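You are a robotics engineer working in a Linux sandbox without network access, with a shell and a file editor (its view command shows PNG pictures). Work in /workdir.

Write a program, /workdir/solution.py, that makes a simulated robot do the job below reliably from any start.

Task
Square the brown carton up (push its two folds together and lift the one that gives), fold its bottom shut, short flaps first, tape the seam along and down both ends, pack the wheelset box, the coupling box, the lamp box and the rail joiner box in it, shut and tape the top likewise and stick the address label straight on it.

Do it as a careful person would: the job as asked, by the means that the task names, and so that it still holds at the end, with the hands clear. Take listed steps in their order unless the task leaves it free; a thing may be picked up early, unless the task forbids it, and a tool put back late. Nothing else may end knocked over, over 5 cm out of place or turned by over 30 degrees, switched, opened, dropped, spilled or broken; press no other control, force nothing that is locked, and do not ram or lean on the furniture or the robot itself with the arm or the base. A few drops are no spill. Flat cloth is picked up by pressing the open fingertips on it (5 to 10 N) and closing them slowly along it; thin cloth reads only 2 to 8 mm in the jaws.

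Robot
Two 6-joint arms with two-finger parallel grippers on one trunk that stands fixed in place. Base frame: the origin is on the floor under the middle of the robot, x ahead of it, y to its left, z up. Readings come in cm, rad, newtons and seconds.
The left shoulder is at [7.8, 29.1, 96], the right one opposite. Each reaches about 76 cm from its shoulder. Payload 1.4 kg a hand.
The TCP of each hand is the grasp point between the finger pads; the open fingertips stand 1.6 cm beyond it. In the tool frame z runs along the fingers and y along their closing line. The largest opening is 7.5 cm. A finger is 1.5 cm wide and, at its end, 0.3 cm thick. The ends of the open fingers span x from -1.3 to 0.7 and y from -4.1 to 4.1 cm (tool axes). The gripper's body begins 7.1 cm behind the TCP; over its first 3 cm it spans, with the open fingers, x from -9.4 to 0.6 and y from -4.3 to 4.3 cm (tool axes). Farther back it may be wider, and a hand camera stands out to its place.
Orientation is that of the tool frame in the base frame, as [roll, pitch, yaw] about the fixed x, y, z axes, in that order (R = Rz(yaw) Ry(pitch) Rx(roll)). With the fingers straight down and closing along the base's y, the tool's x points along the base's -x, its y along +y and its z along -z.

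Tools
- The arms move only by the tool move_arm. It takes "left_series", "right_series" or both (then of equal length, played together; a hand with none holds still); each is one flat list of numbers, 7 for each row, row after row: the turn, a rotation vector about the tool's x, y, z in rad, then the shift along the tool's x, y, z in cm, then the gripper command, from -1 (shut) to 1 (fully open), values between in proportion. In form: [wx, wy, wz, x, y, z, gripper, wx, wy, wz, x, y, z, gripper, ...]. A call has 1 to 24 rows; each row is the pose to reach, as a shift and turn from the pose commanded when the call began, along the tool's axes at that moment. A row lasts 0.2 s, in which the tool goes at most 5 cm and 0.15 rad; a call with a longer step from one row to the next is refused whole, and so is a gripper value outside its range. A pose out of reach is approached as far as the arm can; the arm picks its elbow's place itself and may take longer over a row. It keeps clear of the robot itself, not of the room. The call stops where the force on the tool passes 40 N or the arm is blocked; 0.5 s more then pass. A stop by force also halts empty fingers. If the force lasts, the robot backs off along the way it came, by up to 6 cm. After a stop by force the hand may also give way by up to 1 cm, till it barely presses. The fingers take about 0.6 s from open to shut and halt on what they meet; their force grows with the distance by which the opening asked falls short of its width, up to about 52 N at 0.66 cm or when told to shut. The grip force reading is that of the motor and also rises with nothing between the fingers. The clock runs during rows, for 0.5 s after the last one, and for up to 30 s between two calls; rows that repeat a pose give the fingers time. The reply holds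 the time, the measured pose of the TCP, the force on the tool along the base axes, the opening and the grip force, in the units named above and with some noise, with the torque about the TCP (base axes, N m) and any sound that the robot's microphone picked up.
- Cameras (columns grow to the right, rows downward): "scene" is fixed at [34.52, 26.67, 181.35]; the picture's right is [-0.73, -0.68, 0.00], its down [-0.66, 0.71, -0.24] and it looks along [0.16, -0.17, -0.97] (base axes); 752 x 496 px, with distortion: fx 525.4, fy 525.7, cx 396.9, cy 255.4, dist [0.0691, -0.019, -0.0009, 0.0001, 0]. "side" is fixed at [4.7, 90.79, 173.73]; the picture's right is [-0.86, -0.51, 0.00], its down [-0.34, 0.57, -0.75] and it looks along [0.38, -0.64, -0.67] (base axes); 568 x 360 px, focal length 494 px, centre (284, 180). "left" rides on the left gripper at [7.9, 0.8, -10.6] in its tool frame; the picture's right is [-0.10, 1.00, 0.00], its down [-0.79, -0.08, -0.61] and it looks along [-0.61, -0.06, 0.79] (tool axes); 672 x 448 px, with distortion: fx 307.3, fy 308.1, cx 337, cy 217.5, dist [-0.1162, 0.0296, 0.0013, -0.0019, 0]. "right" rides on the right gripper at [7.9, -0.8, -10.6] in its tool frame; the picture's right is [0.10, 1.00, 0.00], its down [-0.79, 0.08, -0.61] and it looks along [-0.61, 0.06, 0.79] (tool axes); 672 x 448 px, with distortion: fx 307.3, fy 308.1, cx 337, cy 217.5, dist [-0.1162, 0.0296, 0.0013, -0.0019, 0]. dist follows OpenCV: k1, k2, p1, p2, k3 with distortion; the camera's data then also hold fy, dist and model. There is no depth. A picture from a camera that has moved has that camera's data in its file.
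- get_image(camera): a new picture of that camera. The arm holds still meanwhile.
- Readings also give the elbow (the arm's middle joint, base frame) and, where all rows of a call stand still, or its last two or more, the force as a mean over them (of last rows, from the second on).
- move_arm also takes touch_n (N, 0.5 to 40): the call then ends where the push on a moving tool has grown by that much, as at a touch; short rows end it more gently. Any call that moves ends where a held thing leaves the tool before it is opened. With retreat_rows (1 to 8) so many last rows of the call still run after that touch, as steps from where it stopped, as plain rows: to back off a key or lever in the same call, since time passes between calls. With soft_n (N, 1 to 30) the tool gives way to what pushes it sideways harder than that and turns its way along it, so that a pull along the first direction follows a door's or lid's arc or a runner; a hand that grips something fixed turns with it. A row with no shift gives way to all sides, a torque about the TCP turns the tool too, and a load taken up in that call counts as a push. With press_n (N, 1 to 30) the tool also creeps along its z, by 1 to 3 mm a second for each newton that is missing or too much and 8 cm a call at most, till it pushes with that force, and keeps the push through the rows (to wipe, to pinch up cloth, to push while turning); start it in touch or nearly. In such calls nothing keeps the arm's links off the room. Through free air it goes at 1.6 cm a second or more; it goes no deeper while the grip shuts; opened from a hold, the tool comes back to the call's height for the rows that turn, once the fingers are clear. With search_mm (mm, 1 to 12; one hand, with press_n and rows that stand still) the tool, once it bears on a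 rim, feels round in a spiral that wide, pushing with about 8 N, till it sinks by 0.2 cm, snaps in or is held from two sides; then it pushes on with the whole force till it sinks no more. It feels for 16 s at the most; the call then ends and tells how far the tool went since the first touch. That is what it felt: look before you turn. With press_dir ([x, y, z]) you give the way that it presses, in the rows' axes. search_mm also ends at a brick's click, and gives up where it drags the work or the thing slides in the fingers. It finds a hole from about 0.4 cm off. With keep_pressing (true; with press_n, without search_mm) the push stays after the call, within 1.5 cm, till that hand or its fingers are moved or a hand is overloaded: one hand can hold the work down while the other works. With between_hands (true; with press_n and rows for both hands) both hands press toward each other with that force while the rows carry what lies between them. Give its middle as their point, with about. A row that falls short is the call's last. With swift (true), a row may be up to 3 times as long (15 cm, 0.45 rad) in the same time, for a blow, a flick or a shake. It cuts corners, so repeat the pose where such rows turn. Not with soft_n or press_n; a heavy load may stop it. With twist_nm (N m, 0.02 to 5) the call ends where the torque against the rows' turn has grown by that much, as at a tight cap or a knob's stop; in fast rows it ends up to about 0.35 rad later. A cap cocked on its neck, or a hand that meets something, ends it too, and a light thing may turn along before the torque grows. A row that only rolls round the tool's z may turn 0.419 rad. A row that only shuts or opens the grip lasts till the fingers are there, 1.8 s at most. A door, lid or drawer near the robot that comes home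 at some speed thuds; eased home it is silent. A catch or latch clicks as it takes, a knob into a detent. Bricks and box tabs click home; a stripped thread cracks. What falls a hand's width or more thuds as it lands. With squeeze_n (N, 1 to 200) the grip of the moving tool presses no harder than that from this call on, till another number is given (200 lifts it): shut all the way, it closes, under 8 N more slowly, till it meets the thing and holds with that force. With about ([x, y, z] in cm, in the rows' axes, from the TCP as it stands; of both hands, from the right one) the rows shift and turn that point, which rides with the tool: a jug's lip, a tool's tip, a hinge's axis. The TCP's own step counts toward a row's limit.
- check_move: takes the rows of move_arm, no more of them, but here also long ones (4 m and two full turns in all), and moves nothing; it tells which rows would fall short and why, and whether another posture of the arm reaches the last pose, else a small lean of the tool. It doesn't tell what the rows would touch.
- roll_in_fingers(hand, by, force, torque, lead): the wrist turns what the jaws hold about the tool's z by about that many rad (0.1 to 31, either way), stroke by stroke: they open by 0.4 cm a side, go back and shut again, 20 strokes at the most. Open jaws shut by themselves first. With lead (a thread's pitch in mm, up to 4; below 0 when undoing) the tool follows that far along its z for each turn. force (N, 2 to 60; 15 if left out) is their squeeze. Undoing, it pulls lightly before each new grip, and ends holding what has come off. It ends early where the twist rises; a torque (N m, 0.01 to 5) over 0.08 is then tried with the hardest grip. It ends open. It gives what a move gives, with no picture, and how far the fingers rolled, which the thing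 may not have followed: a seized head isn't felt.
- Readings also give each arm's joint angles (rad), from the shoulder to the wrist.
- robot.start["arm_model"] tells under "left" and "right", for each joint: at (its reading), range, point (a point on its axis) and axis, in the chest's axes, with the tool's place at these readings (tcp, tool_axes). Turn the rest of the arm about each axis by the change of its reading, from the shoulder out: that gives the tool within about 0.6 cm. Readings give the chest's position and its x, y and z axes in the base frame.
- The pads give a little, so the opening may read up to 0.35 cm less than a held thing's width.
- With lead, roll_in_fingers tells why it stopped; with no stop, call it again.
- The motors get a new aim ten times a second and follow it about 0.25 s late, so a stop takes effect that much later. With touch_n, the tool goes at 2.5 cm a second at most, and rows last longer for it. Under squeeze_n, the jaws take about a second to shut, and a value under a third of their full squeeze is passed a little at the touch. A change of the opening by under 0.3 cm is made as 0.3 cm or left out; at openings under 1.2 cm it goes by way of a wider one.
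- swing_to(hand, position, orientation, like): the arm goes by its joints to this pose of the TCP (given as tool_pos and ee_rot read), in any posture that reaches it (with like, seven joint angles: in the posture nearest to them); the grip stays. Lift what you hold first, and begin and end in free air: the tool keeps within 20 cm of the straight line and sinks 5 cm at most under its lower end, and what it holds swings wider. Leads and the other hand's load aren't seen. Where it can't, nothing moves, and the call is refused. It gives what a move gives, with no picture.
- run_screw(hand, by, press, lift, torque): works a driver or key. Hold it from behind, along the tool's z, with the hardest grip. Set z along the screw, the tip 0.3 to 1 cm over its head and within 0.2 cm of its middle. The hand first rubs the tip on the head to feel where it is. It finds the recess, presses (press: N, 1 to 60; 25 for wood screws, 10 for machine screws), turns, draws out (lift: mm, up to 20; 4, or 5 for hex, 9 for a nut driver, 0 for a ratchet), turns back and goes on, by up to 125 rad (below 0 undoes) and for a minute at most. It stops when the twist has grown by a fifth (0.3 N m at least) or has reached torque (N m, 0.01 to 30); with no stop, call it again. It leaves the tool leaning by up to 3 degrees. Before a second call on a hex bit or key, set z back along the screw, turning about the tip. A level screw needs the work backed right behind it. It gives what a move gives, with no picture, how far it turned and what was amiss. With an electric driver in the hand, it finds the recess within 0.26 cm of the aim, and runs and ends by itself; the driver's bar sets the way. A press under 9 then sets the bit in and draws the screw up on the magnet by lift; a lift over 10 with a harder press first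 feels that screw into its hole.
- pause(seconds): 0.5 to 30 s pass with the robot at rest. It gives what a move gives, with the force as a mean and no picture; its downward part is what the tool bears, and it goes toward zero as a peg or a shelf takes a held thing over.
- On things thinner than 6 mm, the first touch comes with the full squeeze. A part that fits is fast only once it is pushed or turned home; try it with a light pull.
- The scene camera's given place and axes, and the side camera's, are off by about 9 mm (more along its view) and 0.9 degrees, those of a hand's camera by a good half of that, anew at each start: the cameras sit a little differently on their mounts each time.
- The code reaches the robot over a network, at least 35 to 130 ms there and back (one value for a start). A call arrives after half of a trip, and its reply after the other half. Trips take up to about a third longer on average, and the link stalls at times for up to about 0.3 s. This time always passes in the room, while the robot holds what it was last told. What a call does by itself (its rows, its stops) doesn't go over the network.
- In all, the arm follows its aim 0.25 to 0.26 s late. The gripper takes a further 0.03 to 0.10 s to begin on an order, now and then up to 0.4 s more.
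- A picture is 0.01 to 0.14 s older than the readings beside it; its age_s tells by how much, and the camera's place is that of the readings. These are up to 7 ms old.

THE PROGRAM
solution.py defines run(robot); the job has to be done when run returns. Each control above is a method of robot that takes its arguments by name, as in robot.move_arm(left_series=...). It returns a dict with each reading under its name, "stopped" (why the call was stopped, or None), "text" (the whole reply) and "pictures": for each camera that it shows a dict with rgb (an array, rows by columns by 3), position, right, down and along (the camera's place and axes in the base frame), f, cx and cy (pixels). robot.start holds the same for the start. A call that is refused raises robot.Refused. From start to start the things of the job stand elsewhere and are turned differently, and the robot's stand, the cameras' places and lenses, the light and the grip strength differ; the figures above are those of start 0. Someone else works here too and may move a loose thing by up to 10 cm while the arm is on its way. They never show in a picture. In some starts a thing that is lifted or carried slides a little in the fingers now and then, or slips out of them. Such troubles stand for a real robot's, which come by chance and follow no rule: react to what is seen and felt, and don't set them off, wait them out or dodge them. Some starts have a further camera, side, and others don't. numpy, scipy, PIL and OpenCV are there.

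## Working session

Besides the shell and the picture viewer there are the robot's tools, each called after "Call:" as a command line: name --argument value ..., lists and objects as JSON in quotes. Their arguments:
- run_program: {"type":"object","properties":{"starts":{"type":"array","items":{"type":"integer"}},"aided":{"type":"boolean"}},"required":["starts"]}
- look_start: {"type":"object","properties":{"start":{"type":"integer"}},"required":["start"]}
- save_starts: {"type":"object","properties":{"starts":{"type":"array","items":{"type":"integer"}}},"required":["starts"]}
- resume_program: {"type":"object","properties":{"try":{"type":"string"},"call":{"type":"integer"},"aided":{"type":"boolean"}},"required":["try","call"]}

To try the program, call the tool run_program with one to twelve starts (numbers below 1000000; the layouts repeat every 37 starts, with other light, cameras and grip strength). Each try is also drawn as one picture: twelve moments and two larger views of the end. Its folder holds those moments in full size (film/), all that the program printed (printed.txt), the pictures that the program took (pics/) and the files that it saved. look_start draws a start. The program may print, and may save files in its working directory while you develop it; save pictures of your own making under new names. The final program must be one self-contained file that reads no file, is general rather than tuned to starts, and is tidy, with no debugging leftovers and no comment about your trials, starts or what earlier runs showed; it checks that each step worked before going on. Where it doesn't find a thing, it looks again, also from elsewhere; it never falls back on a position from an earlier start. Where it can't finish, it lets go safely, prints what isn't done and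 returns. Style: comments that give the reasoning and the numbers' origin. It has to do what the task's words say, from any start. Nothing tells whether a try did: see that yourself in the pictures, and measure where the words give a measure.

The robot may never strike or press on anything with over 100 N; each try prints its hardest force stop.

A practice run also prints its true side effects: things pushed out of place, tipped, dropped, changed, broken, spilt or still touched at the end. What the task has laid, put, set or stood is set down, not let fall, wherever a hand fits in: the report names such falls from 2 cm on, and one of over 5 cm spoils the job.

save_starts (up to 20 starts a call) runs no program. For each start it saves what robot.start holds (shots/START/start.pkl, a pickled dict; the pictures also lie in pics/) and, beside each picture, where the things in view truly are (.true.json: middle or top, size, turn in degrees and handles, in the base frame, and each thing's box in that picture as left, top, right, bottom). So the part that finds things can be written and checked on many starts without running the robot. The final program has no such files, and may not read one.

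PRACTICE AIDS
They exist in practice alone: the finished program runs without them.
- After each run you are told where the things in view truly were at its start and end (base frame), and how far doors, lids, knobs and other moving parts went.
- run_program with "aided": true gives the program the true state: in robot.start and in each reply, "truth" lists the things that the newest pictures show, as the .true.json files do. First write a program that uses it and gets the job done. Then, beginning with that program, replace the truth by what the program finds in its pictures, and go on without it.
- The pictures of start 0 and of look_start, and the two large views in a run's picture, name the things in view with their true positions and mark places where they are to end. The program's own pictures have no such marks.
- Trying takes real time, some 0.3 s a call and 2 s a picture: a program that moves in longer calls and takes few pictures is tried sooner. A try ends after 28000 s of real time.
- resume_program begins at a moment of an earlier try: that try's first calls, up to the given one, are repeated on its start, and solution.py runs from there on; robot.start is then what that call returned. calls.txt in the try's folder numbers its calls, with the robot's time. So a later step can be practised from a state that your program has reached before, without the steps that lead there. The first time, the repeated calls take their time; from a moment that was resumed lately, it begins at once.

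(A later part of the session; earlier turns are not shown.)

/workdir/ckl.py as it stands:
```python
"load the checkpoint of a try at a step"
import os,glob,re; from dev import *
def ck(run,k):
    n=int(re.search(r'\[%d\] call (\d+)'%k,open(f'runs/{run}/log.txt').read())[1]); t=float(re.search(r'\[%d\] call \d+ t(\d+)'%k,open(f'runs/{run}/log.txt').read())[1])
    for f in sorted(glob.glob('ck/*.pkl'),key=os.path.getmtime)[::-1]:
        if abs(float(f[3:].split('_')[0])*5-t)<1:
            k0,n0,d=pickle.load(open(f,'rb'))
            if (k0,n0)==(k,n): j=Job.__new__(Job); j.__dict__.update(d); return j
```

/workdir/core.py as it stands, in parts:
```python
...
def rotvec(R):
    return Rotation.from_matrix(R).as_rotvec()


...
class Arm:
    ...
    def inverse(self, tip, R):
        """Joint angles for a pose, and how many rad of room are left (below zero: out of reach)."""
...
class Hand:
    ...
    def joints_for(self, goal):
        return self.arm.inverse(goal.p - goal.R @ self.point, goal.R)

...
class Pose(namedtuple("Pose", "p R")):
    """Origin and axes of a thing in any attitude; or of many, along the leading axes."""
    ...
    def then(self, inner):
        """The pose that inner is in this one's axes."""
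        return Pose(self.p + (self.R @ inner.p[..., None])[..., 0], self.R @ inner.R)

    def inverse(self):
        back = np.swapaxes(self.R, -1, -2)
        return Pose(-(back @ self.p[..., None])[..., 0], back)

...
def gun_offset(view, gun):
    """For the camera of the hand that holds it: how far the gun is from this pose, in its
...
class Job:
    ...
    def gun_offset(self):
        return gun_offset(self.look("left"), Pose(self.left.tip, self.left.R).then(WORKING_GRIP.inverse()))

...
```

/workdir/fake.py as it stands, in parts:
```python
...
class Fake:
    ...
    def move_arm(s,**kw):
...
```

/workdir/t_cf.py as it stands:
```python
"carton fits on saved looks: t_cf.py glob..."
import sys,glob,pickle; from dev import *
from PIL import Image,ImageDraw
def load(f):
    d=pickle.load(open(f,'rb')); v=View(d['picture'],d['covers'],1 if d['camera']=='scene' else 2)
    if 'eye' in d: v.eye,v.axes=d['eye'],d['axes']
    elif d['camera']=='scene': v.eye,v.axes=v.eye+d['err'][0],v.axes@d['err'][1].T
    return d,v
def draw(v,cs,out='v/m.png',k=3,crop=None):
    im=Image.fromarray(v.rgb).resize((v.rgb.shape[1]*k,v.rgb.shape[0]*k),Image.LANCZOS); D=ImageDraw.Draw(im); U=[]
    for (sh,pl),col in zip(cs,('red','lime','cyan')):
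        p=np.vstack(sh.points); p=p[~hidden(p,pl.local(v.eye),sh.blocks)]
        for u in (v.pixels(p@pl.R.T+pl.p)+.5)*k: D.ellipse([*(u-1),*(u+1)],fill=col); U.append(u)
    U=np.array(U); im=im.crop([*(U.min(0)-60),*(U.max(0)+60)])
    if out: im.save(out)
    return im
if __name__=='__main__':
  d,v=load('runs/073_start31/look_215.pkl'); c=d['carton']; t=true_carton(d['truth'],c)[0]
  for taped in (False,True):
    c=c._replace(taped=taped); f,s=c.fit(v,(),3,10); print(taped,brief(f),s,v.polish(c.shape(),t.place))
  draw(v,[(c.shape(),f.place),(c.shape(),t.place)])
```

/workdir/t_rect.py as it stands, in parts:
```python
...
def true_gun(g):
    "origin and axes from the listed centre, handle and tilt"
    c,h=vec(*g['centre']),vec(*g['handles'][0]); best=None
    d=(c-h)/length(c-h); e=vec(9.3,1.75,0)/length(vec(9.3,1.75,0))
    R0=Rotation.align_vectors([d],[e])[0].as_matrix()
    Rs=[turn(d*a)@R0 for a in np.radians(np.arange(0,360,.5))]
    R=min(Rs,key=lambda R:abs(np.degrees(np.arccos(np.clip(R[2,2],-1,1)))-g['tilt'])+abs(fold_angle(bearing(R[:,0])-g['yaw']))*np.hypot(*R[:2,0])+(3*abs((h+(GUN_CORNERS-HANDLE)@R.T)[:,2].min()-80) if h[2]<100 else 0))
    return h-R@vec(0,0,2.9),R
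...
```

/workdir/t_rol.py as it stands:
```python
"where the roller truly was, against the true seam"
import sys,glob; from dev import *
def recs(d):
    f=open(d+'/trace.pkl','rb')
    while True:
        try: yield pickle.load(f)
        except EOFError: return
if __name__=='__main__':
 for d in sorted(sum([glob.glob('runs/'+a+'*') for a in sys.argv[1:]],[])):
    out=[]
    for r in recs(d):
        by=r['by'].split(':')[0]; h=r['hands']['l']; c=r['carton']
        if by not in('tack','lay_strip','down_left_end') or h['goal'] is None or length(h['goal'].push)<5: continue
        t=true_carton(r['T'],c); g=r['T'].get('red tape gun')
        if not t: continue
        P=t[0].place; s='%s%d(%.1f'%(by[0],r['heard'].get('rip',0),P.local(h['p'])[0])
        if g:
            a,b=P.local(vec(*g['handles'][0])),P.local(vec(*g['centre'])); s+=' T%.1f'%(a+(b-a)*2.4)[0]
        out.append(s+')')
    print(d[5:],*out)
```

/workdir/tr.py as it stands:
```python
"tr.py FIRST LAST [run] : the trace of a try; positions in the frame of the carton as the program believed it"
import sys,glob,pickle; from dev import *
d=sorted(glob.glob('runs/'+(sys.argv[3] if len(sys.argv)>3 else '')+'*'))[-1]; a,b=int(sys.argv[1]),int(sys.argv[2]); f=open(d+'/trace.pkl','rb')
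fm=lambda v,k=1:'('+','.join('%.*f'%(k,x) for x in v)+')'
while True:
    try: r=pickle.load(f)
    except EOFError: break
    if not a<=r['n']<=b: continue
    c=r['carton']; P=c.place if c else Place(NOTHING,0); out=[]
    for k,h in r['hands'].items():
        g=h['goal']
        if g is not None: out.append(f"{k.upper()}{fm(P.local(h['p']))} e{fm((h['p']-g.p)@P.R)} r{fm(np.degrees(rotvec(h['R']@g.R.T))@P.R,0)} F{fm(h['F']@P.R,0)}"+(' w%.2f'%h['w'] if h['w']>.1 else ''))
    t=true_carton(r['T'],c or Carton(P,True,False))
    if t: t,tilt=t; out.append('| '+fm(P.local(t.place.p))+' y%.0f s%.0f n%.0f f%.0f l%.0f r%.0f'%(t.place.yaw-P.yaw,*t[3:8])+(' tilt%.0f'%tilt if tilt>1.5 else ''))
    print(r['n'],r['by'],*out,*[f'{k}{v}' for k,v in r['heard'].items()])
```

Call:
resume_program --try "084_start4" --call 196 --aided true

```text
start 4: the program ran to its end; ended at 1117 s after 266 calls; force stops 1, the hardest at 46 N; side effects: none; picture: runs/087_start4/film.png
truly, at the start (base frame, cm): brown carton middle [49.7, 16.8, 80.2], turned -83.0 degrees; wheelset box middle [50.0, -17.7, 83.1], turned 0.0 degrees; brown carton inside top [45.8, 16.3, 87.6], turned -83.0 degrees; coupling box middle [49.9, -27.1, 82.6], turned 2.0 degrees; lamp box middle [60.3, -17.7, 82.8], turned -2.0 degrees; rail joiner box middle [60.0, -27.1, 82.7], turned -2.0 degrees; address label middle [72.0, -22.5, 88.9], turned -90.0 degrees; brown carton front bottom flap middle [41.5, 15.8, 80.2], turned to 0.0 degrees (shut 90.0, open 0.0); brown carton left bottom flap middle [41.6, 19.1, 80.8], turned to 0.0 degrees (shut 90.0, open 0.0); brown carton back bottom flap middle [43.2, 1.4, 81.1], turned to 0.0 degrees (shut 90.0, open 0.0); brown carton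 right bottom flap middle [44.0, -1.8, 80.4], turned to -0.0 degrees (shut 90.0, open 0.0); brown carton left wall middle [49.4, 20.0, 80.8], turned to 2.0 degrees (shut 90.0, open 0.0); brown carton back wall middle [51.4, 2.4, 81.1], turned to 178.0 degrees (shut 90.0, open 0.0); brown carton right wall middle [51.8, -0.9, 80.4], turned to 2.0 degrees (shut 90.0, open 0.0); brown carton left top flap middle [57.2, 20.9, 80.8], turned to 0.0 degrees (shut 90.0, open 0.0); brown carton front top flap middle [58.0, 17.8, 80.2], turned to 0.0 degrees (shut 90.0, open 0.0)
truly, at the end (base frame, cm): brown carton middle [39.7, 15.5, 91.9], turned -108.0 degrees; wheelset box middle [50.0, -17.7, 83.1], turned 0.0 degrees; brown carton inside top [46.7, 13.3, 95.9], turned -108.0 degrees; coupling box middle [49.9, -27.1, 82.6], turned 2.0 degrees; lamp box middle [60.3, -17.7, 82.8], turned -2.0 degrees; rail joiner box middle [60.0, -27.1, 82.7], turned -2.0 degrees; address label middle [72.0, -22.5, 88.9], turned -90.0 degrees; red tape gun middle [52.0, 46.9, 82.9], turned -130.0 degrees; brown carton left wall middle [50.0, 23.4, 91.9], turned to 89.8 degrees (shut 90.0, open 0.0); brown carton left bottom flap middle [48.9, 19.9, 96.1], turned to 90.0 degrees (shut 90.0, open 0.0); brown carton left top flap middle [50.0, 23.4, 84.0], turned to 0.7 degrees (shut 90.0, open 0.0); brown carton front bottom flap middle [43.2, 14.4, 96.5], turned to 90.1 degrees (shut 90.0, open 0.0); brown carton front top flap middle [39.7, 15.5, 83.6], turned to 0.5 degrees (shut 90.0, open 0.0)
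truly, parts that move: brown carton front bottom flap turns from 90 (shut) to 0 (open) degrees: 0 at the start, -0.5 to 90.3 on the way, 90.1 at the end; brown carton left bottom flap turns from 90 (shut) to 0 (open) degrees: 0 at the start, -0.3 to 136.7 on the way, 90 at the end; brown carton back bottom flap turns from 90 (shut) to 0 (open) degrees: 0 at the start, -0.2 to 90.3 on the way, 90.3 at the end; brown carton right bottom flap turns from 90 (shut) to 0 (open) degrees: -0 at the start, -1 to 135.1 on the way, 90 at the end; brown carton left wall turns from 90 (shut) to 0 (open) degrees: 2 at the start, 2 to 135 on the way, 89.8 at the end; brown carton back wall turns from 90 (shut) to 0 (open) degrees: 178 at the start, 45 to 178 on the way, 90.2 at the end; brown carton right wall turns from 90 (shut) to 0 (open) degrees: 2 at the start, 2 to 135 on the way, 89.8 at the end; brown carton left top flap turns from 90 (shut) to 0 (open) degrees: 0 at the start, 0 to 0.7 on the way, 0.7 at the end
[7] ## find_gun 202: ev 83 [49.5 36.5 83.2] ypr [ 37  -2 180] | true [49.1 36.5 83.3] ypr [ 36  -4 178] off 0.4 cm 3 deg
[7] ## drag 213 True
[7] ## find_gun 219: ev 80 [45.  48.9 83.3] ypr [  43   -2 -180] | true [44.8 48.8 83.3] ypr [ 41  -5 177] off 0.3 cm 5 deg
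[7] ## drag 219 False
[7] ## fit_gun 221: ev 114 [45.3 49.  82.8] ypr [ 41  -5 179] | true [44.8 48.8 83.3] ypr [ 41  -5 177] off 0.8 cm 2 deg
[7] ## carry 223 grip [-0.   0.   4.5] [-0.  0.  1.] width 2.19
[7] ## find_gun 235: ev 66 [45.1 67.2 82.6] ypr [54 -4  1] | true [44.9 66.8 82.4] ypr [54  0  0] off 0.5 cm 4 deg
[7] ## fit_gun 237: ev 99 [45.4 67.5 82.1] ypr [54 -2 -1] | true [44.9 66.8 82.4] ypr [54  0  0] off 1.0 cm 2 deg
[7] ## carry 239 grip [4.3 0.  1.5] [ 0.5  0.  -0.9] width 2.19
[7] ## find_gun 251: ev 117 [48.  60.5 82.4] ypr [99 -1  0] | true [48.1 60.3 82.4] ypr [98  0  0] off 0.3 cm 1 deg
[7] ## recovered, call 251 ()
[8] nothing was felt where it should be.
[8] ## find_gun 309: ev 142 [52.2 45.7 82.4] ypr [107  -1   0] | true [52.6 45.6 82.4] ypr [105   0   0] off 0.3 cm 2 deg
[8] ## fit_gun 311: ev 191 [52.3 45.9 82. ] ypr [108  -3   1] | true [52.6 45.6 82.4] ypr [105   0   0] off 0.5 cm 4 deg
[8] ## carry 313 grip [0.  0.  1.3] [ 0.  0. -1.] width 2.18
[8] ## find_gun 325: ev 110 [47.9 61.6 82.7] ypr [101  -4  -1] | true [48.2 61.3 82.4] ypr [99  0  0] off 0.6 cm 5 deg
[8] the gun has slid in the fingers.
[8] a move was stopped: stopped in row 12 (left hand): the held thing left the tool;.
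[8] ## find_gun 429: ev 117 [60.7 34.8 82.6] ypr [-122   -2    0] | true [60.6 35.2 82.4] ypr [-123    0    0] off 0.4 cm 2 deg
[8] the left hand fell short of its pose.
[8] ## find_gun 452: ev 138 [49.6 46.2 82.4] ypr [-129    0    0] | true [49.3 46.4 82.4] ypr [-129    0    0] off 0.3 cm 1 deg
[8] ## fit_gun 454: ev 178 [49.6 46.2 82. ] ypr [-129   -2   -1] | true [49.3 46.3 82.4] ypr [-130    0    0] off 0.5 cm 3 deg
[8] FAILED at call 455 Snag('a move was stopped: stopped in row 6 (left hand): the force on the tool passed i') ['attempt:1392']
[8] end call 462 t 1116.3 real 786 s
```

```bash
cd /workdir; grep -v "^  File\|^    [a-z~^]*[(~^]\|^Traceback" runs/087_start4/log.txt | cut -c1-200 | sed -n 12,80p; python3 tr.py 252 310 087_start4 | cut -c1-200
```

```text
## recovered, call 251 ()
[8] call 252 t643 tape again
    gun offset [-0.14, 0.2, 0.0] 0.44
    gun offset [0.14, 0.1, 0.35] 0.44
    264 true [47.7 11.9 91.9] -14 s0 n52 f52 l87 rnan tilt 0 | err [-0.3  0.1] -5
   !! 275 ['the right forearm leant on something, up to 10 N']
    gun offset [0.07, 0.2, 0.42] 0.44
   !! 277 ['the right forearm leant on something, up to 9 N']
   !! 279 ['the right forearm leant on something, up to 7 N']
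Once more, since nothing was felt where it should be.
   snag at call 292
## find_gun 309: ev 142 [52.2 45.7 82.4] ypr [107  -1   0] | true [52.6 45.6 82.4] ypr [105   0   0] off 0.3 cm 2 deg
## fit_gun 311: ev 191 [52.3 45.9 82. ] ypr [108  -3   1] | true [52.6 45.6 82.4] ypr [105   0   0] off 0.5 cm 4 deg
## carry 313 grip [0.  0.  1.3] [ 0.  0. -1.] width 2.18
## find_gun 325: ev 110 [47.9 61.6 82.7] ypr [101  -4  -1] | true [48.2 61.3 82.4] ypr [99  0  0] off 0.6 cm 5 deg
    339 true [47.6 14.  91.9] -22 s-0 n52 fnan l87 rnan tilt 0 | err [ 0.4 -0. ] -0 s+0
    gun offset [-0.21, 0.2, 0.42] 0.44
    gun offset [-0.21, 0.2, 0.42] 0.44
    gun offset [-0.21, 0.2, -0.28] 0.46
Once more, since the gun has slid in the fingers.
   snag at call 352
    363 true [47.5 13.9 91.9] -22 s-0 n53 fnan l87 rnan tilt 0 | err [ 0.4 -0. ] 0 s+0 n+2 f+nan l-4 r+nan
    gun offset [-0.14, 0.1, 0.35] 0.44
    gun offset [-0.07, 0.1, 0.42] 0.44
    gun offset [-0.07, 0.2, 0.21] 0.45
    gun offset [0.0, 0.2, 0.35] 0.45
   !! 417 ['stopped in row 12 (left hand): the held thing left the tool; the commanded pose is now the measured one']
Once more, since a move was stopped: stopped in row 12 (left hand): the held thing left the tool;.
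   snag at call 417
    423 true [46.8 13.2 91.9] -18 s-0 n90 fnan l90 rnan tilt 0 | err [0.3 0.1] -1 s+0 n-0 f+nan l+0 r+nan
## find_gun 429: ev 117 [60.7 34.8 82.6] ypr [-122   -2    0] | true [60.6 35.2 82.4] ypr [-123    0    0] off 0.4 cm 2 deg
   !! 441 ["left hand out of reach, approached as far as the arm can: row 1 (row 1: the arm can't take that pose from this"]
Once more, since the left hand fell short of its pose.
   snag at call 441
    446 true [46.8 13.2 91.9] -18 s-0 n90 fnan l90 rnan tilt 0 | err [0.3 0.1] -1 s+0 n-0 f+nan l+0 r+nan
## find_gun 452: ev 138 [49.6 46.2 82.4] ypr [-129    0    0] | true [49.3 46.4 82.4] ypr [-129    0    0] off 0.3 cm 1 deg
## fit_gun 454: ev 178 [49.6 46.2 82. ] ypr [-129   -2   -1] | true [49.3 46.3 82.4] ypr [-130    0    0] off 0.5 cm 3 deg
   !! 455 ['stopped in row 6 (left hand): the force on the tool passed its limit at 46 N (the readings are from after the ']
FAILED at call 455 Snag('a move was stopped: stopped in row 6 (left hand): the force on the tool passed i') ['attempt:1392']
   snag at call 455
    self.take_stock()
    self.fetch_gun()
    self.carry_gun(gun, views, grip, skew)
    rig.go(hand, near(4), near(0), step=1)
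    self.move({hand: goals}, **options)
    self.send({hand: rows[1:] for hand, rows in goals.items()}, **options)
    try: return _orig(rig,goals,**kw)
                ~~~~~^^^^^^^^^^^^^^^^
    raise Snag("a move was stopped: " + reply["stopped"][:60])
core.Snag: a move was stopped: stopped in row 6 (left hand): the force on the tool passed i

The above exception was the direct cause of the following exception:

    try: job.attempt(step) if hasattr(job,'attempt') else step()
         ~~~~~~~~~~~^^^^^^
    raise Snag(str(snag)) from snag
core.Snag: a move was stopped: stopped in row 6 (left hand): the force on the tool passed i
true [46.7 13.2 91.9] -18 s-0 n90 f90 l90 r90 0.0
end call 462 t 1116.3 real 786 s
253 try_travel:557 L(-13.1,37.0,-5.6) e(0.0,0.0,-0.2) r(0,-0,0) F(-2,-3,-0) w7.47 | (2.4,-2.9,0.1) y11 s-0 n52 f52 l87 rnan
255 grasp_gun:1615 L(-13.1,37.0,-11.3) e(0.0,0.0,0.0) r(0,-0,0) F(1,-0,1) w7.47 | (2.4,-2.9,0.0) y11 s-0 n52 fnan l87 rnan
256 grasp_gun:1616 L(-13.1,37.0,-11.4) e(0.1,0.0,-0.0) r(-0,-0,0) F(-1,-2,-0) w2.18 | (2.4,-2.9,0.1) y11 s-0 nnan fnan l87 rnan
257 take_gun:1671 L(-13.0,37.3,-5.3) e(0.2,0.3,0.1) r(1,-0,-0) F(-1,-0,-5) w2.18 | (2.4,-2.9,0.1) y11 s-0 n52 f52 l87 rnan
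261 try_travel:557 R(5.0,-6.0,8.6) e(0.0,0.0,0.2) r(0,-0,0) F(3,3,1) | (0.0,-0.8,0.0) y10 s0 n52 f53 l87 r87
263 try_travel:557 R(9.6,-69.8,8.2) e(0.0,-0.1,0.1) r(0,-0,0) F(2,-1,1) | (-0.0,-0.8,0.1) y10 s0 n52 f52 l87 rnan
265 try_travel:557 R(5.0,-6.0,8.6) e(0.0,-0.0,0.1) r(-0,-0,-0) F(-5,-2,1) | (0.3,-0.0,0.0) y5 s0 n52 f52 l87 r87
267 feel:532 R(5.0,-6.0,6.7) e(-0.0,0.0,0.2) r(0,-0,-0) F(1,1,1) | (-1.3,-0.7,0.0) y-2 s-0 n52 f54 l87 r87
268 feel:536 R(5.0,-5.9,6.2) e(0.0,0.1,0.2) r(0,-0,-0) F(-3,-2,-1) | (-1.7,-0.8,0.0) y-3 s-0 n52 f54 l87 r87
269 feel:536 R(5.1,-5.9,6.0) e(0.1,0.1,0.4) r(0,-0,-0) F(-1,-1,1) | (-2.0,-0.8,0.0) y-3 s-0 n52 f53 l87 r87
270 feel:536 R(5.0,-5.9,5.5) e(0.0,0.1,0.3) r(0,-0,-0) F(-2,-1,1) | (-2.3,-0.9,0.0) y-5 s-0 n52 f52 l87 r87
271 feel:536 R(5.1,-5.9,5.4) e(0.1,0.1,0.6) r(1,-1,0) F(-3,-2,2) | (-2.3,-0.9,0.0) y-4 s-0 n52 f52 l87 r87
272 feel:539 R(5.5,-7.3,0.8) e(0.5,-1.3,-4.4) r(-10,1,-5) F(2,1,-0) | (-2.3,-0.9,0.0) y-4 s-0 n52 f52 l87 r87
274 try_travel:557 L(0.8,-14.4,8.3) e(0.8,-0.3,1.3) r(-1,-2,0) F(-0,0,-2) w2.18 | (-3.8,-7.3,0.4) y-1 s0 nnan f62 l88 r88 tilt8
275 lay_strip:2349 L(3.6,-15.9,5.5) e(3.6,-1.6,5.7) r(-7,-11,2) F(-7,6,9) w2.19 | (-2.8,-6.9,0.1) y-1 s0 n52 f90 l90 r90 tilt2
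277 feel:532 L(3.9,-15.4,5.6) e(3.9,-2.1,5.8) r(-7,-11,1) F(-4,1,10) w2.18 | (-2.7,-6.9,0.1) y-1 s0 n52 f90 l90 r90 tilt2
278 feel:536 L(4.0,-15.4,5.6) e(4.0,-2.7,5.8) r(-7,-11,-1) F(-3,-0,10) w2.18 | (-2.8,-6.9,0.1) y-1 s0 n52 f90 l90 r90 tilt2
279 feel:539 L(3.3,-13.6,5.3) e(3.3,1.4,5.5) r(0,-9,2) F(-3,-2,12) w2.18 | (-2.5,-6.7,0.0) y-1 s0 n52 f90 l90 r90
280 lay_strip:2352 L(-0.0,-9.9,5.8) e(-0.0,5.1,1.6) r(8,-1,4) F(-1,0,1) w2.18 | (-2.4,-6.6,0.0) y-1 s0 n52 f90 l90 r90
281 lay_strip:2354 L(0.1,-10.7,6.9) e(0.1,2.0,0.6) r(3,-0,2) F(2,-2,-2) w2.18 | (-2.6,-6.7,0.1) y-1 s0 n52 f82 l89 r89
283 lay_strip:2355 L(-0.0,2.5,5.7) e(-0.0,0.5,-0.3) r(1,0,0) F(1,0,5) w2.18 | (-2.4,-6.5,0.0) y-1 s0 n52 f90 l90 r90
284 lay_strip:2358 L(-1.2,11.7,2.9) e(-1.2,2.1,-2.8) r(4,4,1) F(-1,-1,-6) w2.18 | (-5.5,-9.3,0.2) y-13 s-0 nnan f53 l87 r87 tilt8
285 down_left_end:2321 L(0.2,14.2,0.9) e(0.2,0.3,-0.0) r(1,-1,-0) F(-0,-1,-3) w2.18 | (-3.7,-8.3,0.0) y-14 s-0 n52 f53 l87 r87
286 feel:532 L(0.1,13.2,0.9) e(0.1,0.3,-0.0) r(1,-0,-0) F(2,2,-4) w2.18 | (-3.7,-8.3,0.0) y-14 s-0 n52 f53 l87 r87
287 feel:536 L(0.1,12.8,0.9) e(0.1,0.3,-0.0) r(1,-0,-0) F(1,1,-5) w2.18 | (-3.7,-8.3,0.0) y-14 s-0 n52 f53 l87 r87
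288 feel:536 L(0.0,12.4,0.9) e(0.0,0.3,-0.0) r(1,-0,-0) F(1,1,-5) w2.18 | (-3.7,-8.3,0.0) y-14 s-0 n52 f53 l87 r87
289 feel:536 L(0.0,11.9,0.9) e(0.0,0.2,0.0) r(1,-0,-0) F(1,0,-5) w2.18 | (-3.7,-8.3,0.0) y-14 s-0 n52 f53 l87 r87
290 feel:536 L(0.1,11.5,1.0) e(0.1,0.2,0.1) r(1,-0,-0) F(-0,1,-5) w2.18 | (-3.7,-8.3,0.0) y-14 s-0 n52 f53 l87 r87
291 feel:536 L(0.0,11.1,1.0) e(0.0,0.2,0.0) r(1,-0,-0) F(2,2,-4) w2.18 | (-3.7,-8.3,0.0) y-14 s-0 n52 f53 l87 r87
292 feel:536 L(-0.0,10.8,0.9) e(-0.0,0.3,0.0) r(1,-0,-0) F(0,0,-2) w2.18 | (-3.7,-8.3,0.0) y-14 s-0 n52 f53 l87 r87
293 clear_hands:1405 L(0.2,11.1,1.0) e(0.2,0.3,0.1) r(1,-1,0) F(-1,-2,-4) w2.18 R(5.8,-7.3,0.7) e(0.0,-0.0,-0.0) r(-0,-0,-0) F(-1,-1,0) | (-3.7,-8.3,0.0) y-14 s-0 n52 f53 l87 r87
294 clear_hands:1414 L(-0.8,15.1,3.0) e(0.3,0.3,0.0) r(1,-1,0) F(-1,-1,-4) w2.18 | (-3.7,-8.3,0.0) y-14 s-0 n52 f53 l87 r87
295 clear_hands:1414 R(5.8,-7.3,6.5) e(-0.0,-0.0,-0.2) r(-0,0,0) F(1,0,-0) | (-3.7,-8.3,0.0) y-14 s-0 n52 f53 l87 r87
296 try_travel:557 L(-2.5,27.3,-2.9) e(0.3,0.3,0.5) r(1,-1,0) F(1,1,-4) w2.18 | (-3.7,-8.3,0.0) y-14 s-0 n52 f53 l87 r87
297 lay_gun_down:1733 L(-2.6,27.3,-7.6) e(0.3,0.2,0.3) r(0,-1,0) F(1,-1,-3) w2.18 | (-3.7,-8.3,0.0) y-14 s-0 n52 f53 l87 r87
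298 lay_gun_down:1736 L(-3.2,26.3,-9.0) e(-0.3,-0.7,-0.6) r(-3,1,-0) F(-0,0,-4) w2.18 | (-3.7,-8.3,0.0) y-14 s-0 n52 f53 l87 r87
299 let_gun_go:1623 L(-2.9,26.9,-8.5) e(-0.0,-0.2,-0.1) r(-1,0,-0) F(-1,0,-0) w7.48 | (-3.7,-8.3,0.0) y-14 s-0 n52 f53 l87 r87
300 let_gun_go:1624 L(-5.1,25.9,-3.1) e(-0.0,-0.1,-0.1) r(-0,0,-0) F(0,1,-1) w7.48 | (-3.7,-8.3,0.0) y-14 s-0 n52 f53 l87 r87
301 try_travel:557 L(-31.2,34.9,8.1) e(-0.0,0.1,-0.0) r(0,0,-0) F(1,1,2) w7.48 | (-3.7,-8.3,0.0) y-14 s-0 n52 f53 l87 r87
302 try_travel:557 R(4.1,-69.4,8.1) e(0.2,0.0,-0.0) r(0,-0,-0) F(0,-1,-1)
304 try_travel:557 L(-30.9,25.2,14.0) e(-0.1,0.1,-0.1) r(-0,0,0) F(-1,-1,-1) w7.48 | (-0.3,-0.3,0.1) y0 s-0 n52 f53 l87 rnan
307 try_travel:557 L(-33.7,37.4,15.2) e(0.0,-0.0,0.0) r(0,0,0) F(0,1,1) w7.48
310 try_travel:557 L(-3.6,32.2,-3.6) e(0.1,0.1,0.1) r(0,-0,-0) F(-1,-2,0) w7.48 | (-0.3,-0.3,0.1) y0 s-0 n52 f53 l87 rnan
```

```bash
cd /workdir; cat > t_go.py <<'E'
"gun offsets against the truth"
import sys,glob,pickle
from t_rect import *
for f in sorted(glob.glob(f'runs/{sys.argv[1]}/look_*.pkl')):
    d=pickle.load(open(f,'rb'))
    if d['by']!='gun_offset': continue
    d,v=load(f); tip,R,w=d['hands']['left']; nom=Pose(tip,R).then(WORKING_GRIP.inverse()); o,s=gun_offset(v,nom)
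    g=d['truth'].get('red tape gun')
    if g:
        t=Pose(*true_gun(g)); rel=nom.inverse().then(t)
        print(d['n'],'seen',o.round(2).tolist(),'%.2f'%s,'| true hub',(rel.at(HUB)-HUB).round(2).tolist(),'roller',(rel.at(ROLLER)-ROLLER).round(2).tolist(),'turn',np.degrees(rotvec(rel.R)).round().tolist(),'w',w)
E
python3 t_go.py 087_start4; python3 tr.py 340 352 087_start4 | cut -c1-200;  python3 tr.py 410 456 087_start4 | cut -c1-200
```

```text
258 seen [-0.14, 0.2, 0.0] 0.44 | true hub [-0.35, -0.07, -0.17] roller [-0.42, -0.21, -0.17] turn [0.0, -0.0, -1.0] w 2.18
259 seen [0.14, 0.1, 0.35] 0.44 | true hub [-0.35, -0.07, -0.21] roller [-0.42, -0.2, -0.33] turn [0.0, 0.0, -1.0] w 2.18
276 seen [0.07, 0.2, 0.42] 0.44 | true hub [-0.47, -0.22, 0.73] roller [-0.61, -0.45, 0.99] turn [0.0, -1.0, -1.0] w 2.19
345 seen [-0.21, 0.2, 0.42] 0.44 | true hub [-0.73, 0.07, -0.11] roller [-0.79, -0.05, -0.28] turn [2.0, -0.0, -1.0] w 2.18
346 seen [-0.21, 0.2, 0.42] 0.44 | true hub [-0.69, 0.04, -0.25] roller [-0.81, -0.17, -0.54] turn [2.0, 1.0, -1.0] w 2.18
352 seen [-0.21, 0.2, -0.28] 0.46 | true hub [0.01, 0.09, 0.11] roller [-0.02, 0.04, -0.16] turn [0.0, 1.0, -0.0] w 2.18
369 seen [-0.14, 0.1, 0.35] 0.44 | true hub [-0.58, -0.11, -0.14] roller [-0.68, -0.3, -0.22] turn [0.0, 0.0, -1.0] w 2.18
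370 seen [-0.07, 0.1, 0.42] 0.44 | true hub [-0.58, -0.11, -0.14] roller [-0.68, -0.3, -0.22] turn [0.0, 0.0, -1.0] w 2.18
376 seen [-0.07, 0.2, 0.21] 0.45 | true hub [0.1, 0.05, 0.52] roller [0.01, -0.1, 0.73] turn [-0.0, -1.0, -1.0] w 2.18
406 seen [0.0, 0.2, 0.35] 0.45 | true hub [0.12, 0.24, 0.8] roller [0.05, 0.18, 1.47] turn [-4.0, -1.0, -1.0] w 2.18
340 try_travel:557 L(-13.7,38.1,-5.2) e(0.2,0.0,0.1) r(0,-0,0) F(-2,-3,-0) w7.48 | (-0.3,-0.1,0.1) y0 s-0 n52 f53 l87 rnan
342 grasp_gun:1615 L(-13.8,38.0,-11.3) e(0.0,-0.0,0.1) r(-0,0,0) F(1,1,1) w7.48 | (-0.3,-0.1,0.1) y0 s-0 n52 fnan l87 rnan
343 grasp_gun:1616 L(-13.8,38.1,-11.4) e(0.1,-0.0,-0.0) r(-0,0,-0) F(-2,-2,-1) w2.18 | (-0.3,-0.1,0.1) y0 s-0 n52 fnan l87 rnan
344 take_gun:1671 L(-13.6,38.4,-5.2) e(0.2,0.3,0.1) r(1,-1,-0) F(1,2,-3) w2.18 | (-0.3,-0.1,0.1) y0 s-0 n52 f53 l87 rnan
347 try_travel:557 R(-0.0,-4.7,13.5) e(-0.0,-0.1,-0.0) r(-0,0,-0) F(0,1,1) w7.50 | (-0.3,-0.1,0.0) y0 s-0 n52 f53 l87 r87
349 tack:2303 R(0.0,-4.7,4.9) e(0.0,-0.1,-0.5) r(-1,0,-0) F(-0,-1,17) w3.56 | (-0.3,-0.1,0.0) y0 s-0 n90 f90 l90 r90
351 try_travel:557 L(0.3,3.4,9.8) e(0.3,0.4,0.3) r(1,-1,0) F(2,1,-3) w2.18 | (-0.2,-0.2,0.0) y1 s-0 n90 f90 l90 r90
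410 feel:536 L(0.4,-12.2,0.3) e(0.4,-0.7,0.5) r(-1,-1,-1) F(1,-2,-4) w2.18 | (-0.4,-0.3,0.0) y1 s-0 n90 f90 l90 r90
411 feel:539 L(0.1,-11.6,0.1) e(0.1,0.5,0.3) r(0,-0,1) F(-0,-6,-2) w2.18 | (-0.4,-0.3,0.0) y1 s-0 n90 f90 l90 r90 rip1
412 lay_strip:2352 L(-0.2,-11.5,4.1) e(-0.2,0.6,-0.1) r(0,0,1) F(-1,-5,-5) w2.18 | (-0.4,-0.2,0.0) y0 s-0 n90 f90 l90 r90 rip1
413 lay_strip:2354 L(-0.2,-8.0,6.5) e(-0.2,1.8,0.3) r(3,0,2) F(2,-1,-4) w2.18 | (-0.4,-0.2,0.0) y0 s-0 n90 f90 l90 r90
415 lay_strip:2355 L(-0.1,2.4,5.6) e(-0.1,0.4,-0.4) r(1,0,0) F(-1,-0,3) w2.18 | (-0.4,-0.2,0.0) y0 s-0 n90 f90 l90 r90 rip5
416 lay_strip:2358 L(0.1,9.8,5.6) e(0.1,0.2,-0.0) r(0,-0,0) F(1,-1,4) w2.18 | (-0.4,-0.2,0.0) y0 s-0 n90 f90 l90 r90 rip2
417 down_left_end:2321 L(0.4,14.1,4.6) e(0.4,0.2,1.0) r(1,-2,0) F(-1,-1,-1) | (-1.0,-1.2,0.0) y5 s-0 n90 f90 l90 r90 snap1
418 clear_hands:1405 L(2.7,28.8,18.0) e(-0.0,-0.0,0.0) r(0,0,-0) F(-1,-0,-0) R(4.7,-6.0,5.7) e(-0.0,-0.1,-0.1) r(-0,0,-0) F(-2,-1,1) | (-1.0,-1.2,0.0) y5 s-0 n90 f90 l90 r90
419 clear_hands:1414 L(2.7,28.8,18.0) e(0.0,0.0,0.0) r(0,0,-0) F(-0,-0,0) | (-1.0,-1.2,0.0) y5 s-0 n90 f90 l90 r90
420 clear_hands:1414 R(6.6,-9.5,7.9) e(0.1,-0.1,-0.8) r(-2,0,-1) F(1,1,0) | (-1.0,-1.2,0.0) y5 s-0 n90 f90 l90 r90
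421 try_travel:557 L(-33.2,30.7,8.2) e(0.1,0.0,0.0) r(-0,-0,-0) F(-0,1,2) | (-1.0,-1.2,0.0) y5 s-0 n90 f90 l90 r90
422 try_travel:557 R(8.8,-70.9,8.3) e(0.1,0.1,0.1) r(0,0,0) F(1,-0,0) | (-0.9,-1.2,0.1) y5 s-0 n90 fnan l90 rnan
424 try_travel:557 L(-26.8,22.2,14.2) e(-0.1,-0.0,0.0) r(-0,0,0) F(1,-1,-2) w7.49 | (-0.3,-0.2,0.0) y1 s-0 n90 f90 l90 r90
427 try_travel:557 L(-26.9,34.8,15.2) e(-0.0,-0.0,0.1) r(0,0,0) F(1,0,1) w7.49 | (-0.2,-0.2,0.1) y1 s-0 n90 fnan l90 rnan
430 try_travel:557 L(8.5,22.8,-1.3) e(0.0,-0.2,0.1) r(0,-0,-0) F(-3,-1,-0) w5.49 | (-0.3,-0.2,0.1) y1 s-0 n90 f90 l90 rnan
431 feel:532 L(8.5,22.8,-4.4) e(-0.0,-0.1,0.1) r(0,-0,-0) F(2,1,-1) w5.49 | (-0.3,-0.2,0.1) y1 s-0 n90 f90 l90 rnan
432 feel:536 L(8.5,22.9,-4.8) e(-0.1,-0.1,0.1) r(0,-0,-0) F(0,-0,1) w5.49 | (-0.3,-0.2,0.1) y1 s-0 n90 f90 l90 rnan
433 feel:536 L(8.5,22.9,-5.0) e(-0.0,-0.1,0.2) r(0,-0,-0) F(1,1,0) w5.49 | (-0.3,-0.2,0.1) y1 s-0 n90 f90 l90 rnan
434 feel:536 L(8.4,22.9,-5.5) e(-0.1,-0.1,0.1) r(0,0,-0) F(-0,1,1) w5.49 | (-0.3,-0.2,0.1) y1 s-0 n90 f90 l90 rnan
435 feel:536 L(8.4,22.8,-5.9) e(-0.1,-0.1,0.1) r(0,0,-0) F(1,0,0) w5.49 | (-0.3,-0.2,0.1) y1 s-0 n90 f90 l90 rnan
436 feel:536 L(8.5,22.9,-6.1) e(-0.0,-0.1,0.3) r(0,-0,-0) F(-1,-1,4) w5.49 | (-0.3,-0.2,0.1) y1 s-0 n90 f90 l90 rnan
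437 feel:536 L(8.5,22.9,-6.3) e(-0.0,-0.1,0.6) r(0,-0,-0) F(-1,-1,9) w5.48 | (-0.3,-0.2,0.1) y1 s-0 n90 f90 l90 rnan
438 feel:539 L(8.3,22.9,-6.5) e(-0.2,-0.1,-0.1) r(-0,0,-0) F(-0,-0,15) w5.48 | (-0.3,-0.2,0.1) y1 s-0 n90 f90 l90 rnan
439 drag_gun:1822 L(7.9,22.8,-6.5) e(-0.6,-0.2,-0.1) r(-0,1,-0) F(-3,-1,15) | (-0.3,-0.2,0.1) y1 s-0 n90 f90 l90 rnan
440 drag_gun:1823 L(-6.1,28.3,-6.4) e(0.6,-0.0,-0.1) r(-0,-1,-1) F(3,1,10) | (-0.3,-0.2,0.1) y1 s-0 n90 f90 l90 rnan
441 drag_gun:1824 L(-5.6,28.4,-6.1) e(1.1,0.0,0.2) r(-0,-2,-1) F(-0,-2,2) w5.49 | (-0.3,-0.2,0.1) y1 s-0 n90 f90 l90 rnan
442 clear_hands:1405 L(-5.6,28.4,-6.1) e(-0.0,0.0,-0.0) r(-0,-0,0) F(-0,-2,1) w5.49 R(5.2,-70.4,8.3) e(0.0,0.0,0.1) r(0,-0,0) F(-1,-0,-1) | (-0.3,-0.2,0.1) y1 s-0 n90 f90 l90 rnan
443 clear_hands:1414 L(-6.0,28.3,-6.3) e(-0.4,-0.1,-0.2) r(3,-5,-1) F(4,-1,10) w5.47 | (-0.3,-0.2,0.1) y1 s-0 n90 f90 l90 rnan
444 clear_hands:1414 R(5.2,-70.4,8.4) e(0.0,-0.0,0.1) r(-0,0,-0) F(-0,-0,-0) | (-0.3,-0.2,0.1) y1 s-0 n90 f90 l90 rnan
445 try_travel:557 L(-31.6,32.6,8.2) e(-0.9,-0.9,0.0) r(-4,6,0) F(-1,-0,-2) w5.50 | (-0.2,-0.2,0.1) y1 s-0 n90 fnan l90 rnan
447 try_travel:557 L(-27.1,21.9,14.6) e(-0.3,-0.3,0.5) r(-4,6,1) F(1,1,1) w7.50 | (-0.3,-0.2,0.0) y1 s-0 n90 f90 l90 r90
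450 try_travel:557 L(-27.3,34.5,14.9) e(-0.4,-0.4,-0.2) r(-4,7,1) F(-0,-2,-2) w7.50 | (-0.2,-0.2,0.1) y1 s-0 n90 fnan l90 rnan
453 try_travel:557 L(-8.8,36.9,-6.0) e(-2.7,-1.2,-2.3) r(-4,6,1) F(-4,-2,4) w7.49 | (-0.3,-0.2,0.1) y1 s-0 n90 f90 l90 rnan
455 carry_gun:1792 L(-8.8,36.9,-6.2) e(-3.3,-2.9,5.0) r(-5,4,-0) F(-3,-1,7) w7.49 | (-0.3,-0.2,0.1) y1 s-0 n90 f90 l90 rnan
456 clear_hands:1405 L(-8.7,37.0,-6.2) e(0.0,0.0,0.1) r(0,0,0) F(-3,-2,4) w7.49 R(5.3,-70.4,8.5) e(0.0,0.0,0.0) r(0,-0,0) F(-0,-0,0) | (-0.3,-0.2,0.1) y1 s-0 n90 f90 l90 rnan
```

```bash
cd /workdir; grep -n "^44[0-3]" runs/087_start4/calls.txt | cut -c1-500; cat > t_r1.py <<'E'
from ckl import *
from t_rol import recs
j=ck('087_start4',8); h=j.left
for r in recs('runs/087_start4'):
    if r['n'] in (439,440,441,442,443):
        d=r['hands']['l']; q,room=h.arm.inverse(d['tip'],d['R']); qc,rc=h.nominal.inverse(*d['cmd'])
        print(r['n'],d['tip'],np.degrees(q),'%.2f'%room,'cmd',np.degrees(qc),'%.2f'%rc, d['goal'] and np.degrees(h.joints_for(d['goal'])[0]))
print(np.degrees(LOWEST),np.degrees(HIGHEST))
E
python3 t_r1.py; grep -rh "out of reach" runs/0[5-8]*/log.txt | cut -c1-200 | sort | uniq -c | sort -rn | head
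```

```text
440:440 1075.2 s move_arm
441:441 1077.2 s move_arm
442:442 1078.4 s move_arm
443:443 1079.3 s move_arm
439 [61.9 32.3 85.4] [-2.8 43.4 70.7 31.  88.6 -0.3] 0.41 cmd [-2.8 44.7 71.5 33.9 88.6 -0.2] 0.42 [-2.8 43.5 70.7 29.4 88.6 -0.2]
440 [50.5 42.1 85.4] [-17.   20.5 107.6  14.5  87.5  -0.1] 1.18 cmd [-17.1  21.1 108.3  20.4  88.6  -0.2] 1.16 [-17.1  20.1 107.6  15.9  88.6  -0.2]
441 [51.  42.  85.7] [-16.9  20.5 107.3  14.   87.    0.1] 1.18 cmd [-16.9  20.5 107.3  14.   87.    0.1] 1.18 [-17.1  20.1 107.6  15.9  88.6  -0.2]
442 [51.  42.  85.7] [-17.   20.5 107.3  14.   87.    0.1] 1.18 cmd [-16.9  20.5 107.3  14.   87.    0.1] 1.18 [-16.9  20.5 107.3  14.   87.    0.1]
443 [50.6 42.  85.6] [-17.4  16.2 116.6   2.8  86.1  -0.7] 1.02 cmd [-17.   20.5 107.3  14.   87.    0.1] 1.18 [-17.   20.5 107.3  14.   87.    0.1]
[-148.  -88.    2.  -88.    2. -118.] [173. 118. 175.  88. 178. 118.]
      2    !! 110 ["right hand out of reach, approached as far as the arm can: row 2 (row 2: the arm would meet the robot's body; "]
      1    !! 98 ["right hand out of reach, approached as far as the arm can: row 1 (row 1: the arm would meet the robot's body; "]
      1    !! 90 ["right hand out of reach, approached as far as the arm can: row 2 (row 2: the arm would meet the robot's body; "]
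      1    !! 89 ["right hand out of reach, approached as far as the arm can: row 2 (row 2: the arm would meet the robot's body; "]
      1    !! 89 ["right hand out of reach, approached as far as the arm can: row 1 (row 1: the arm would meet the robot's body; "]
      1    !! 80 ["right hand out of reach, approached as far as the arm can: row 2 (row 2: the arm would meet the robot's body; "]
      1    !! 80 ["right hand out of reach, approached as far as the arm can: row 1 (row 1: the arm would meet the robot's body; "]
      1    !! 79 ["right hand out of reach, approached as far as the arm can: row 2 (row 2: the arm would meet the robot's body; "]
      1    !! 79 ["right hand out of reach, approached as far as the arm can: row 1 (row 1: the arm would meet the robot's body; "]
      1    !! 441 ["left hand out of reach, approached as far as the arm can: row 1 (row 1: the arm can't take that pose from this"]
```

```bash
cd /workdir; cat > solution.py <<'E'
def run(robot):
    def show(r): print('\n'.join(l for l in r['text'].split('\n') if not l.startswith(('right_','chest','left_elbow','left_ft_torque','left_grasp')))[:900])
    show(robot.start)
    print(robot.check_move(left_series=[0,0,0,0,0,0,.467]*2)['text'][:400])
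    show(robot.move_arm(left_series=[0,0,0,0,0,0,.467]*3))
    show(robot.move_arm(left_series=[0,0,0,0,0,0,.467]*3))
    show(robot.move_arm(left_series=[0,0,0,0,0,-2,.467,0,0,0,0,0,-4,.467]))
E
```

```text
(no output)
```

Call:
resume_program --try "087_start4" --call 440 --aided true

```text
start 4: the program ran to its end; ended at 1078 s after 4 calls; force stops 0; side effects: pk gun on the floor; carton front bottom is still touched; picture: runs/088_start4/film.png
truly, at the start (base frame, cm): brown carton middle [49.7, 16.8, 80.2], turned -83.0 degrees; wheelset box middle [50.0, -17.7, 83.1], turned 0.0 degrees; brown carton inside top [45.8, 16.3, 87.6], turned -83.0 degrees; coupling box middle [49.9, -27.1, 82.6], turned 2.0 degrees; lamp box middle [60.3, -17.7, 82.8], turned -2.0 degrees; rail joiner box middle [60.0, -27.1, 82.7], turned -2.0 degrees; address label middle [72.0, -22.5, 88.9], turned -90.0 degrees; brown carton front bottom flap middle [41.5, 15.8, 80.2], turned to 0.0 degrees (shut 90.0, open 0.0); brown carton left bottom flap middle [41.6, 19.1, 80.8], turned to 0.0 degrees (shut 90.0, open 0.0); brown carton back bottom flap middle [43.2, 1.4, 81.1], turned to 0.0 degrees (shut 90.0, open 0.0); brown carton right bottom flap middle [44.0, -1.8, 80.4], turned to -0.0 degrees (shut 90.0, open 0.0); brown carton left wall middle [49.4, 20.0, 80.8], turned to 2.0 degrees (shut 90.0, open 0.0); brown carton back wall middle [51.4, 2.4, 81.1], turned to 178.0 degrees (shut 90.0, open 0.0); brown carton right wall middle [51.8, -0.9, 80.4], turned to 2.0 degrees (shut 90.0, open 0.0); brown carton left top flap middle [57.2, 20.9, 80.8], turned to 0.0 degrees (shut 90.0, open 0.0); brown carton front top flap middle [58.0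, 17.8, 80.2], turned to 0.0 degrees (shut 90.0, open 0.0)
truly, at the end (base frame, cm): brown carton middle [36.4, -57.7, 101.4], turned 137.0 degrees; wheelset box middle [50.0, -17.7, 83.1], turned 0.0 degrees; brown carton inside top [29.7, -62.6, 102.8], turned 137.0 degrees; coupling box middle [49.9, -27.1, 82.6], turned 2.0 degrees; lamp box middle [60.3, -17.7, 82.8], turned -2.0 degrees; rail joiner box middle [60.0, -27.1, 82.7], turned -2.0 degrees; address label middle [72.0, -22.5, 88.9], turned -90.0 degrees; brown carton front bottom flap middle [31.7, -54.0, 106.9], turned to -21.7 degrees (shut 90.0, open 0.0); brown carton right bottom flap middle [26.1, -59.2, 98.3], turned to 85.2 degrees (shut 90.0, open 0.0); brown carton right wall middle [27.3, -59.0, 92.6], turned to 92.0 degrees (shut 90.0, open 0.0); brown carton back bottom flap middle [25.5, -65.7, 104.4], turned to 50.1 degrees (shut 90.0, open 0.0); brown carton left bottom flap middle [33.1, -66.0, 108.4], turned to 88.5 degrees (shut 90.0, open 0.0); brown carton front top flap middle [42.4, -59.7, 96.1], turned to -9.5 degrees (shut 90.0, open 0.0); brown carton right top flap middle [32.7, -61.5, 87.5], turned to 1.2 degrees (shut 90.0, open 0.0); brown carton back wall middle [28.8, -70.2, 99.4], turned to 88.0 degrees (shut 90.0, open 0.0); brown carton left wall middle [37.9, -68.9, 108.3], turned to 92.0 degrees (shut 90.0, open 0.0)
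truly, parts that move: brown carton front bottom flap turns from 90 (shut) to 0 (open) degrees: 0 at the start, -21.7 to 54 on the way, -21.7 at the end; brown carton left bottom flap turns from 90 (shut) to 0 (open) degrees: 0 at the start, 0 to 90 on the way, 88.5 at the end; brown carton back bottom flap turns from 90 (shut) to 0 (open) degrees: 0 at the start, 0 to 90.3 on the way, 50.1 at the end; brown carton right bottom flap turns from 90 (shut) to 0 (open) degrees: -0 at the start, -0 to 90 on the way, 85.2 at the end; brown carton left wall turns from 90 (shut) to 0 (open) degrees: 2 at the start, 2 to 92.5 on the way, 92 at the end; brown carton back wall turns from 90 (shut) to 0 (open) degrees: 178 at the start, 87.5 to 178 on the way, 88 at the end; brown carton right wall turns from 90 (shut) to 0 (open) degrees: 2 at the start, 2 to 92.5 on the way, 92 at the end; brown carton left top flap turns from 90 (shut) to 0 (open) degrees: 0 at the start, 0 to 0 on the way, -0 at the end
t: 1074.3
left_tool_pos: [44.79, 43.93, 85.97]
left_ee_rot: [3.114, 0.485, -2.85]
left_ft_force: [2.7, 0.0, 0.1]
left_gripper_width: 0.0
left_joint angles: [-0.339, 0.363, 0.0, 1.916, 0.375, 1.578, -0.04]
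left joints allow a turn about the tool's z of: [2.094, -2.094]
every row is in reach
t: 1076.0
left_tool_pos: [44.88, 43.94, 85.98]
left_ee_rot: [3.11, 0.492, -2.849]
left_ft_force: [0.9, 0.9, -0.3]
left_mean force: [0.89, 0.16, -0.05]
left_gripper_width: 5.53
left_joint angles: [-0.335, 0.361, 0.0, 1.922, 0.367, 1.581, -0.038]
left joints allow a turn about the tool's z of: [2.094, -2.094]
t: 1077.2
left_tool_pos: [44.87, 43.94, 85.98]
left_ee_rot: [3.11, 0.492, -2.849]
left_ft_force: [-0.5, -0.4, -0.3]
left_mean force: [0.31, 0.13, 0.14]
left_gripper_width: 5.53
left_joint angles: [-0.335, 0.361, 0.0, 1.922, 0.367, 1.581, -0.038]
left joints allow a turn about the tool's z of: [2.094, -2.094]
t: 1078.2
left_tool_pos: [43.06, 43.26, 89.5]
left_ee_rot: [3.11, 0.494, -2.85]
left_ft_force: [1.0, 0.5, -0.8]
left_gripper_width: 5.53
left_joint angles: [-0.335, 0.239, 0.0, 1.934, 0.475, 1.581, -0.037]
left joints allow a turn about the tool's z of: [2.094, -2.094]
```

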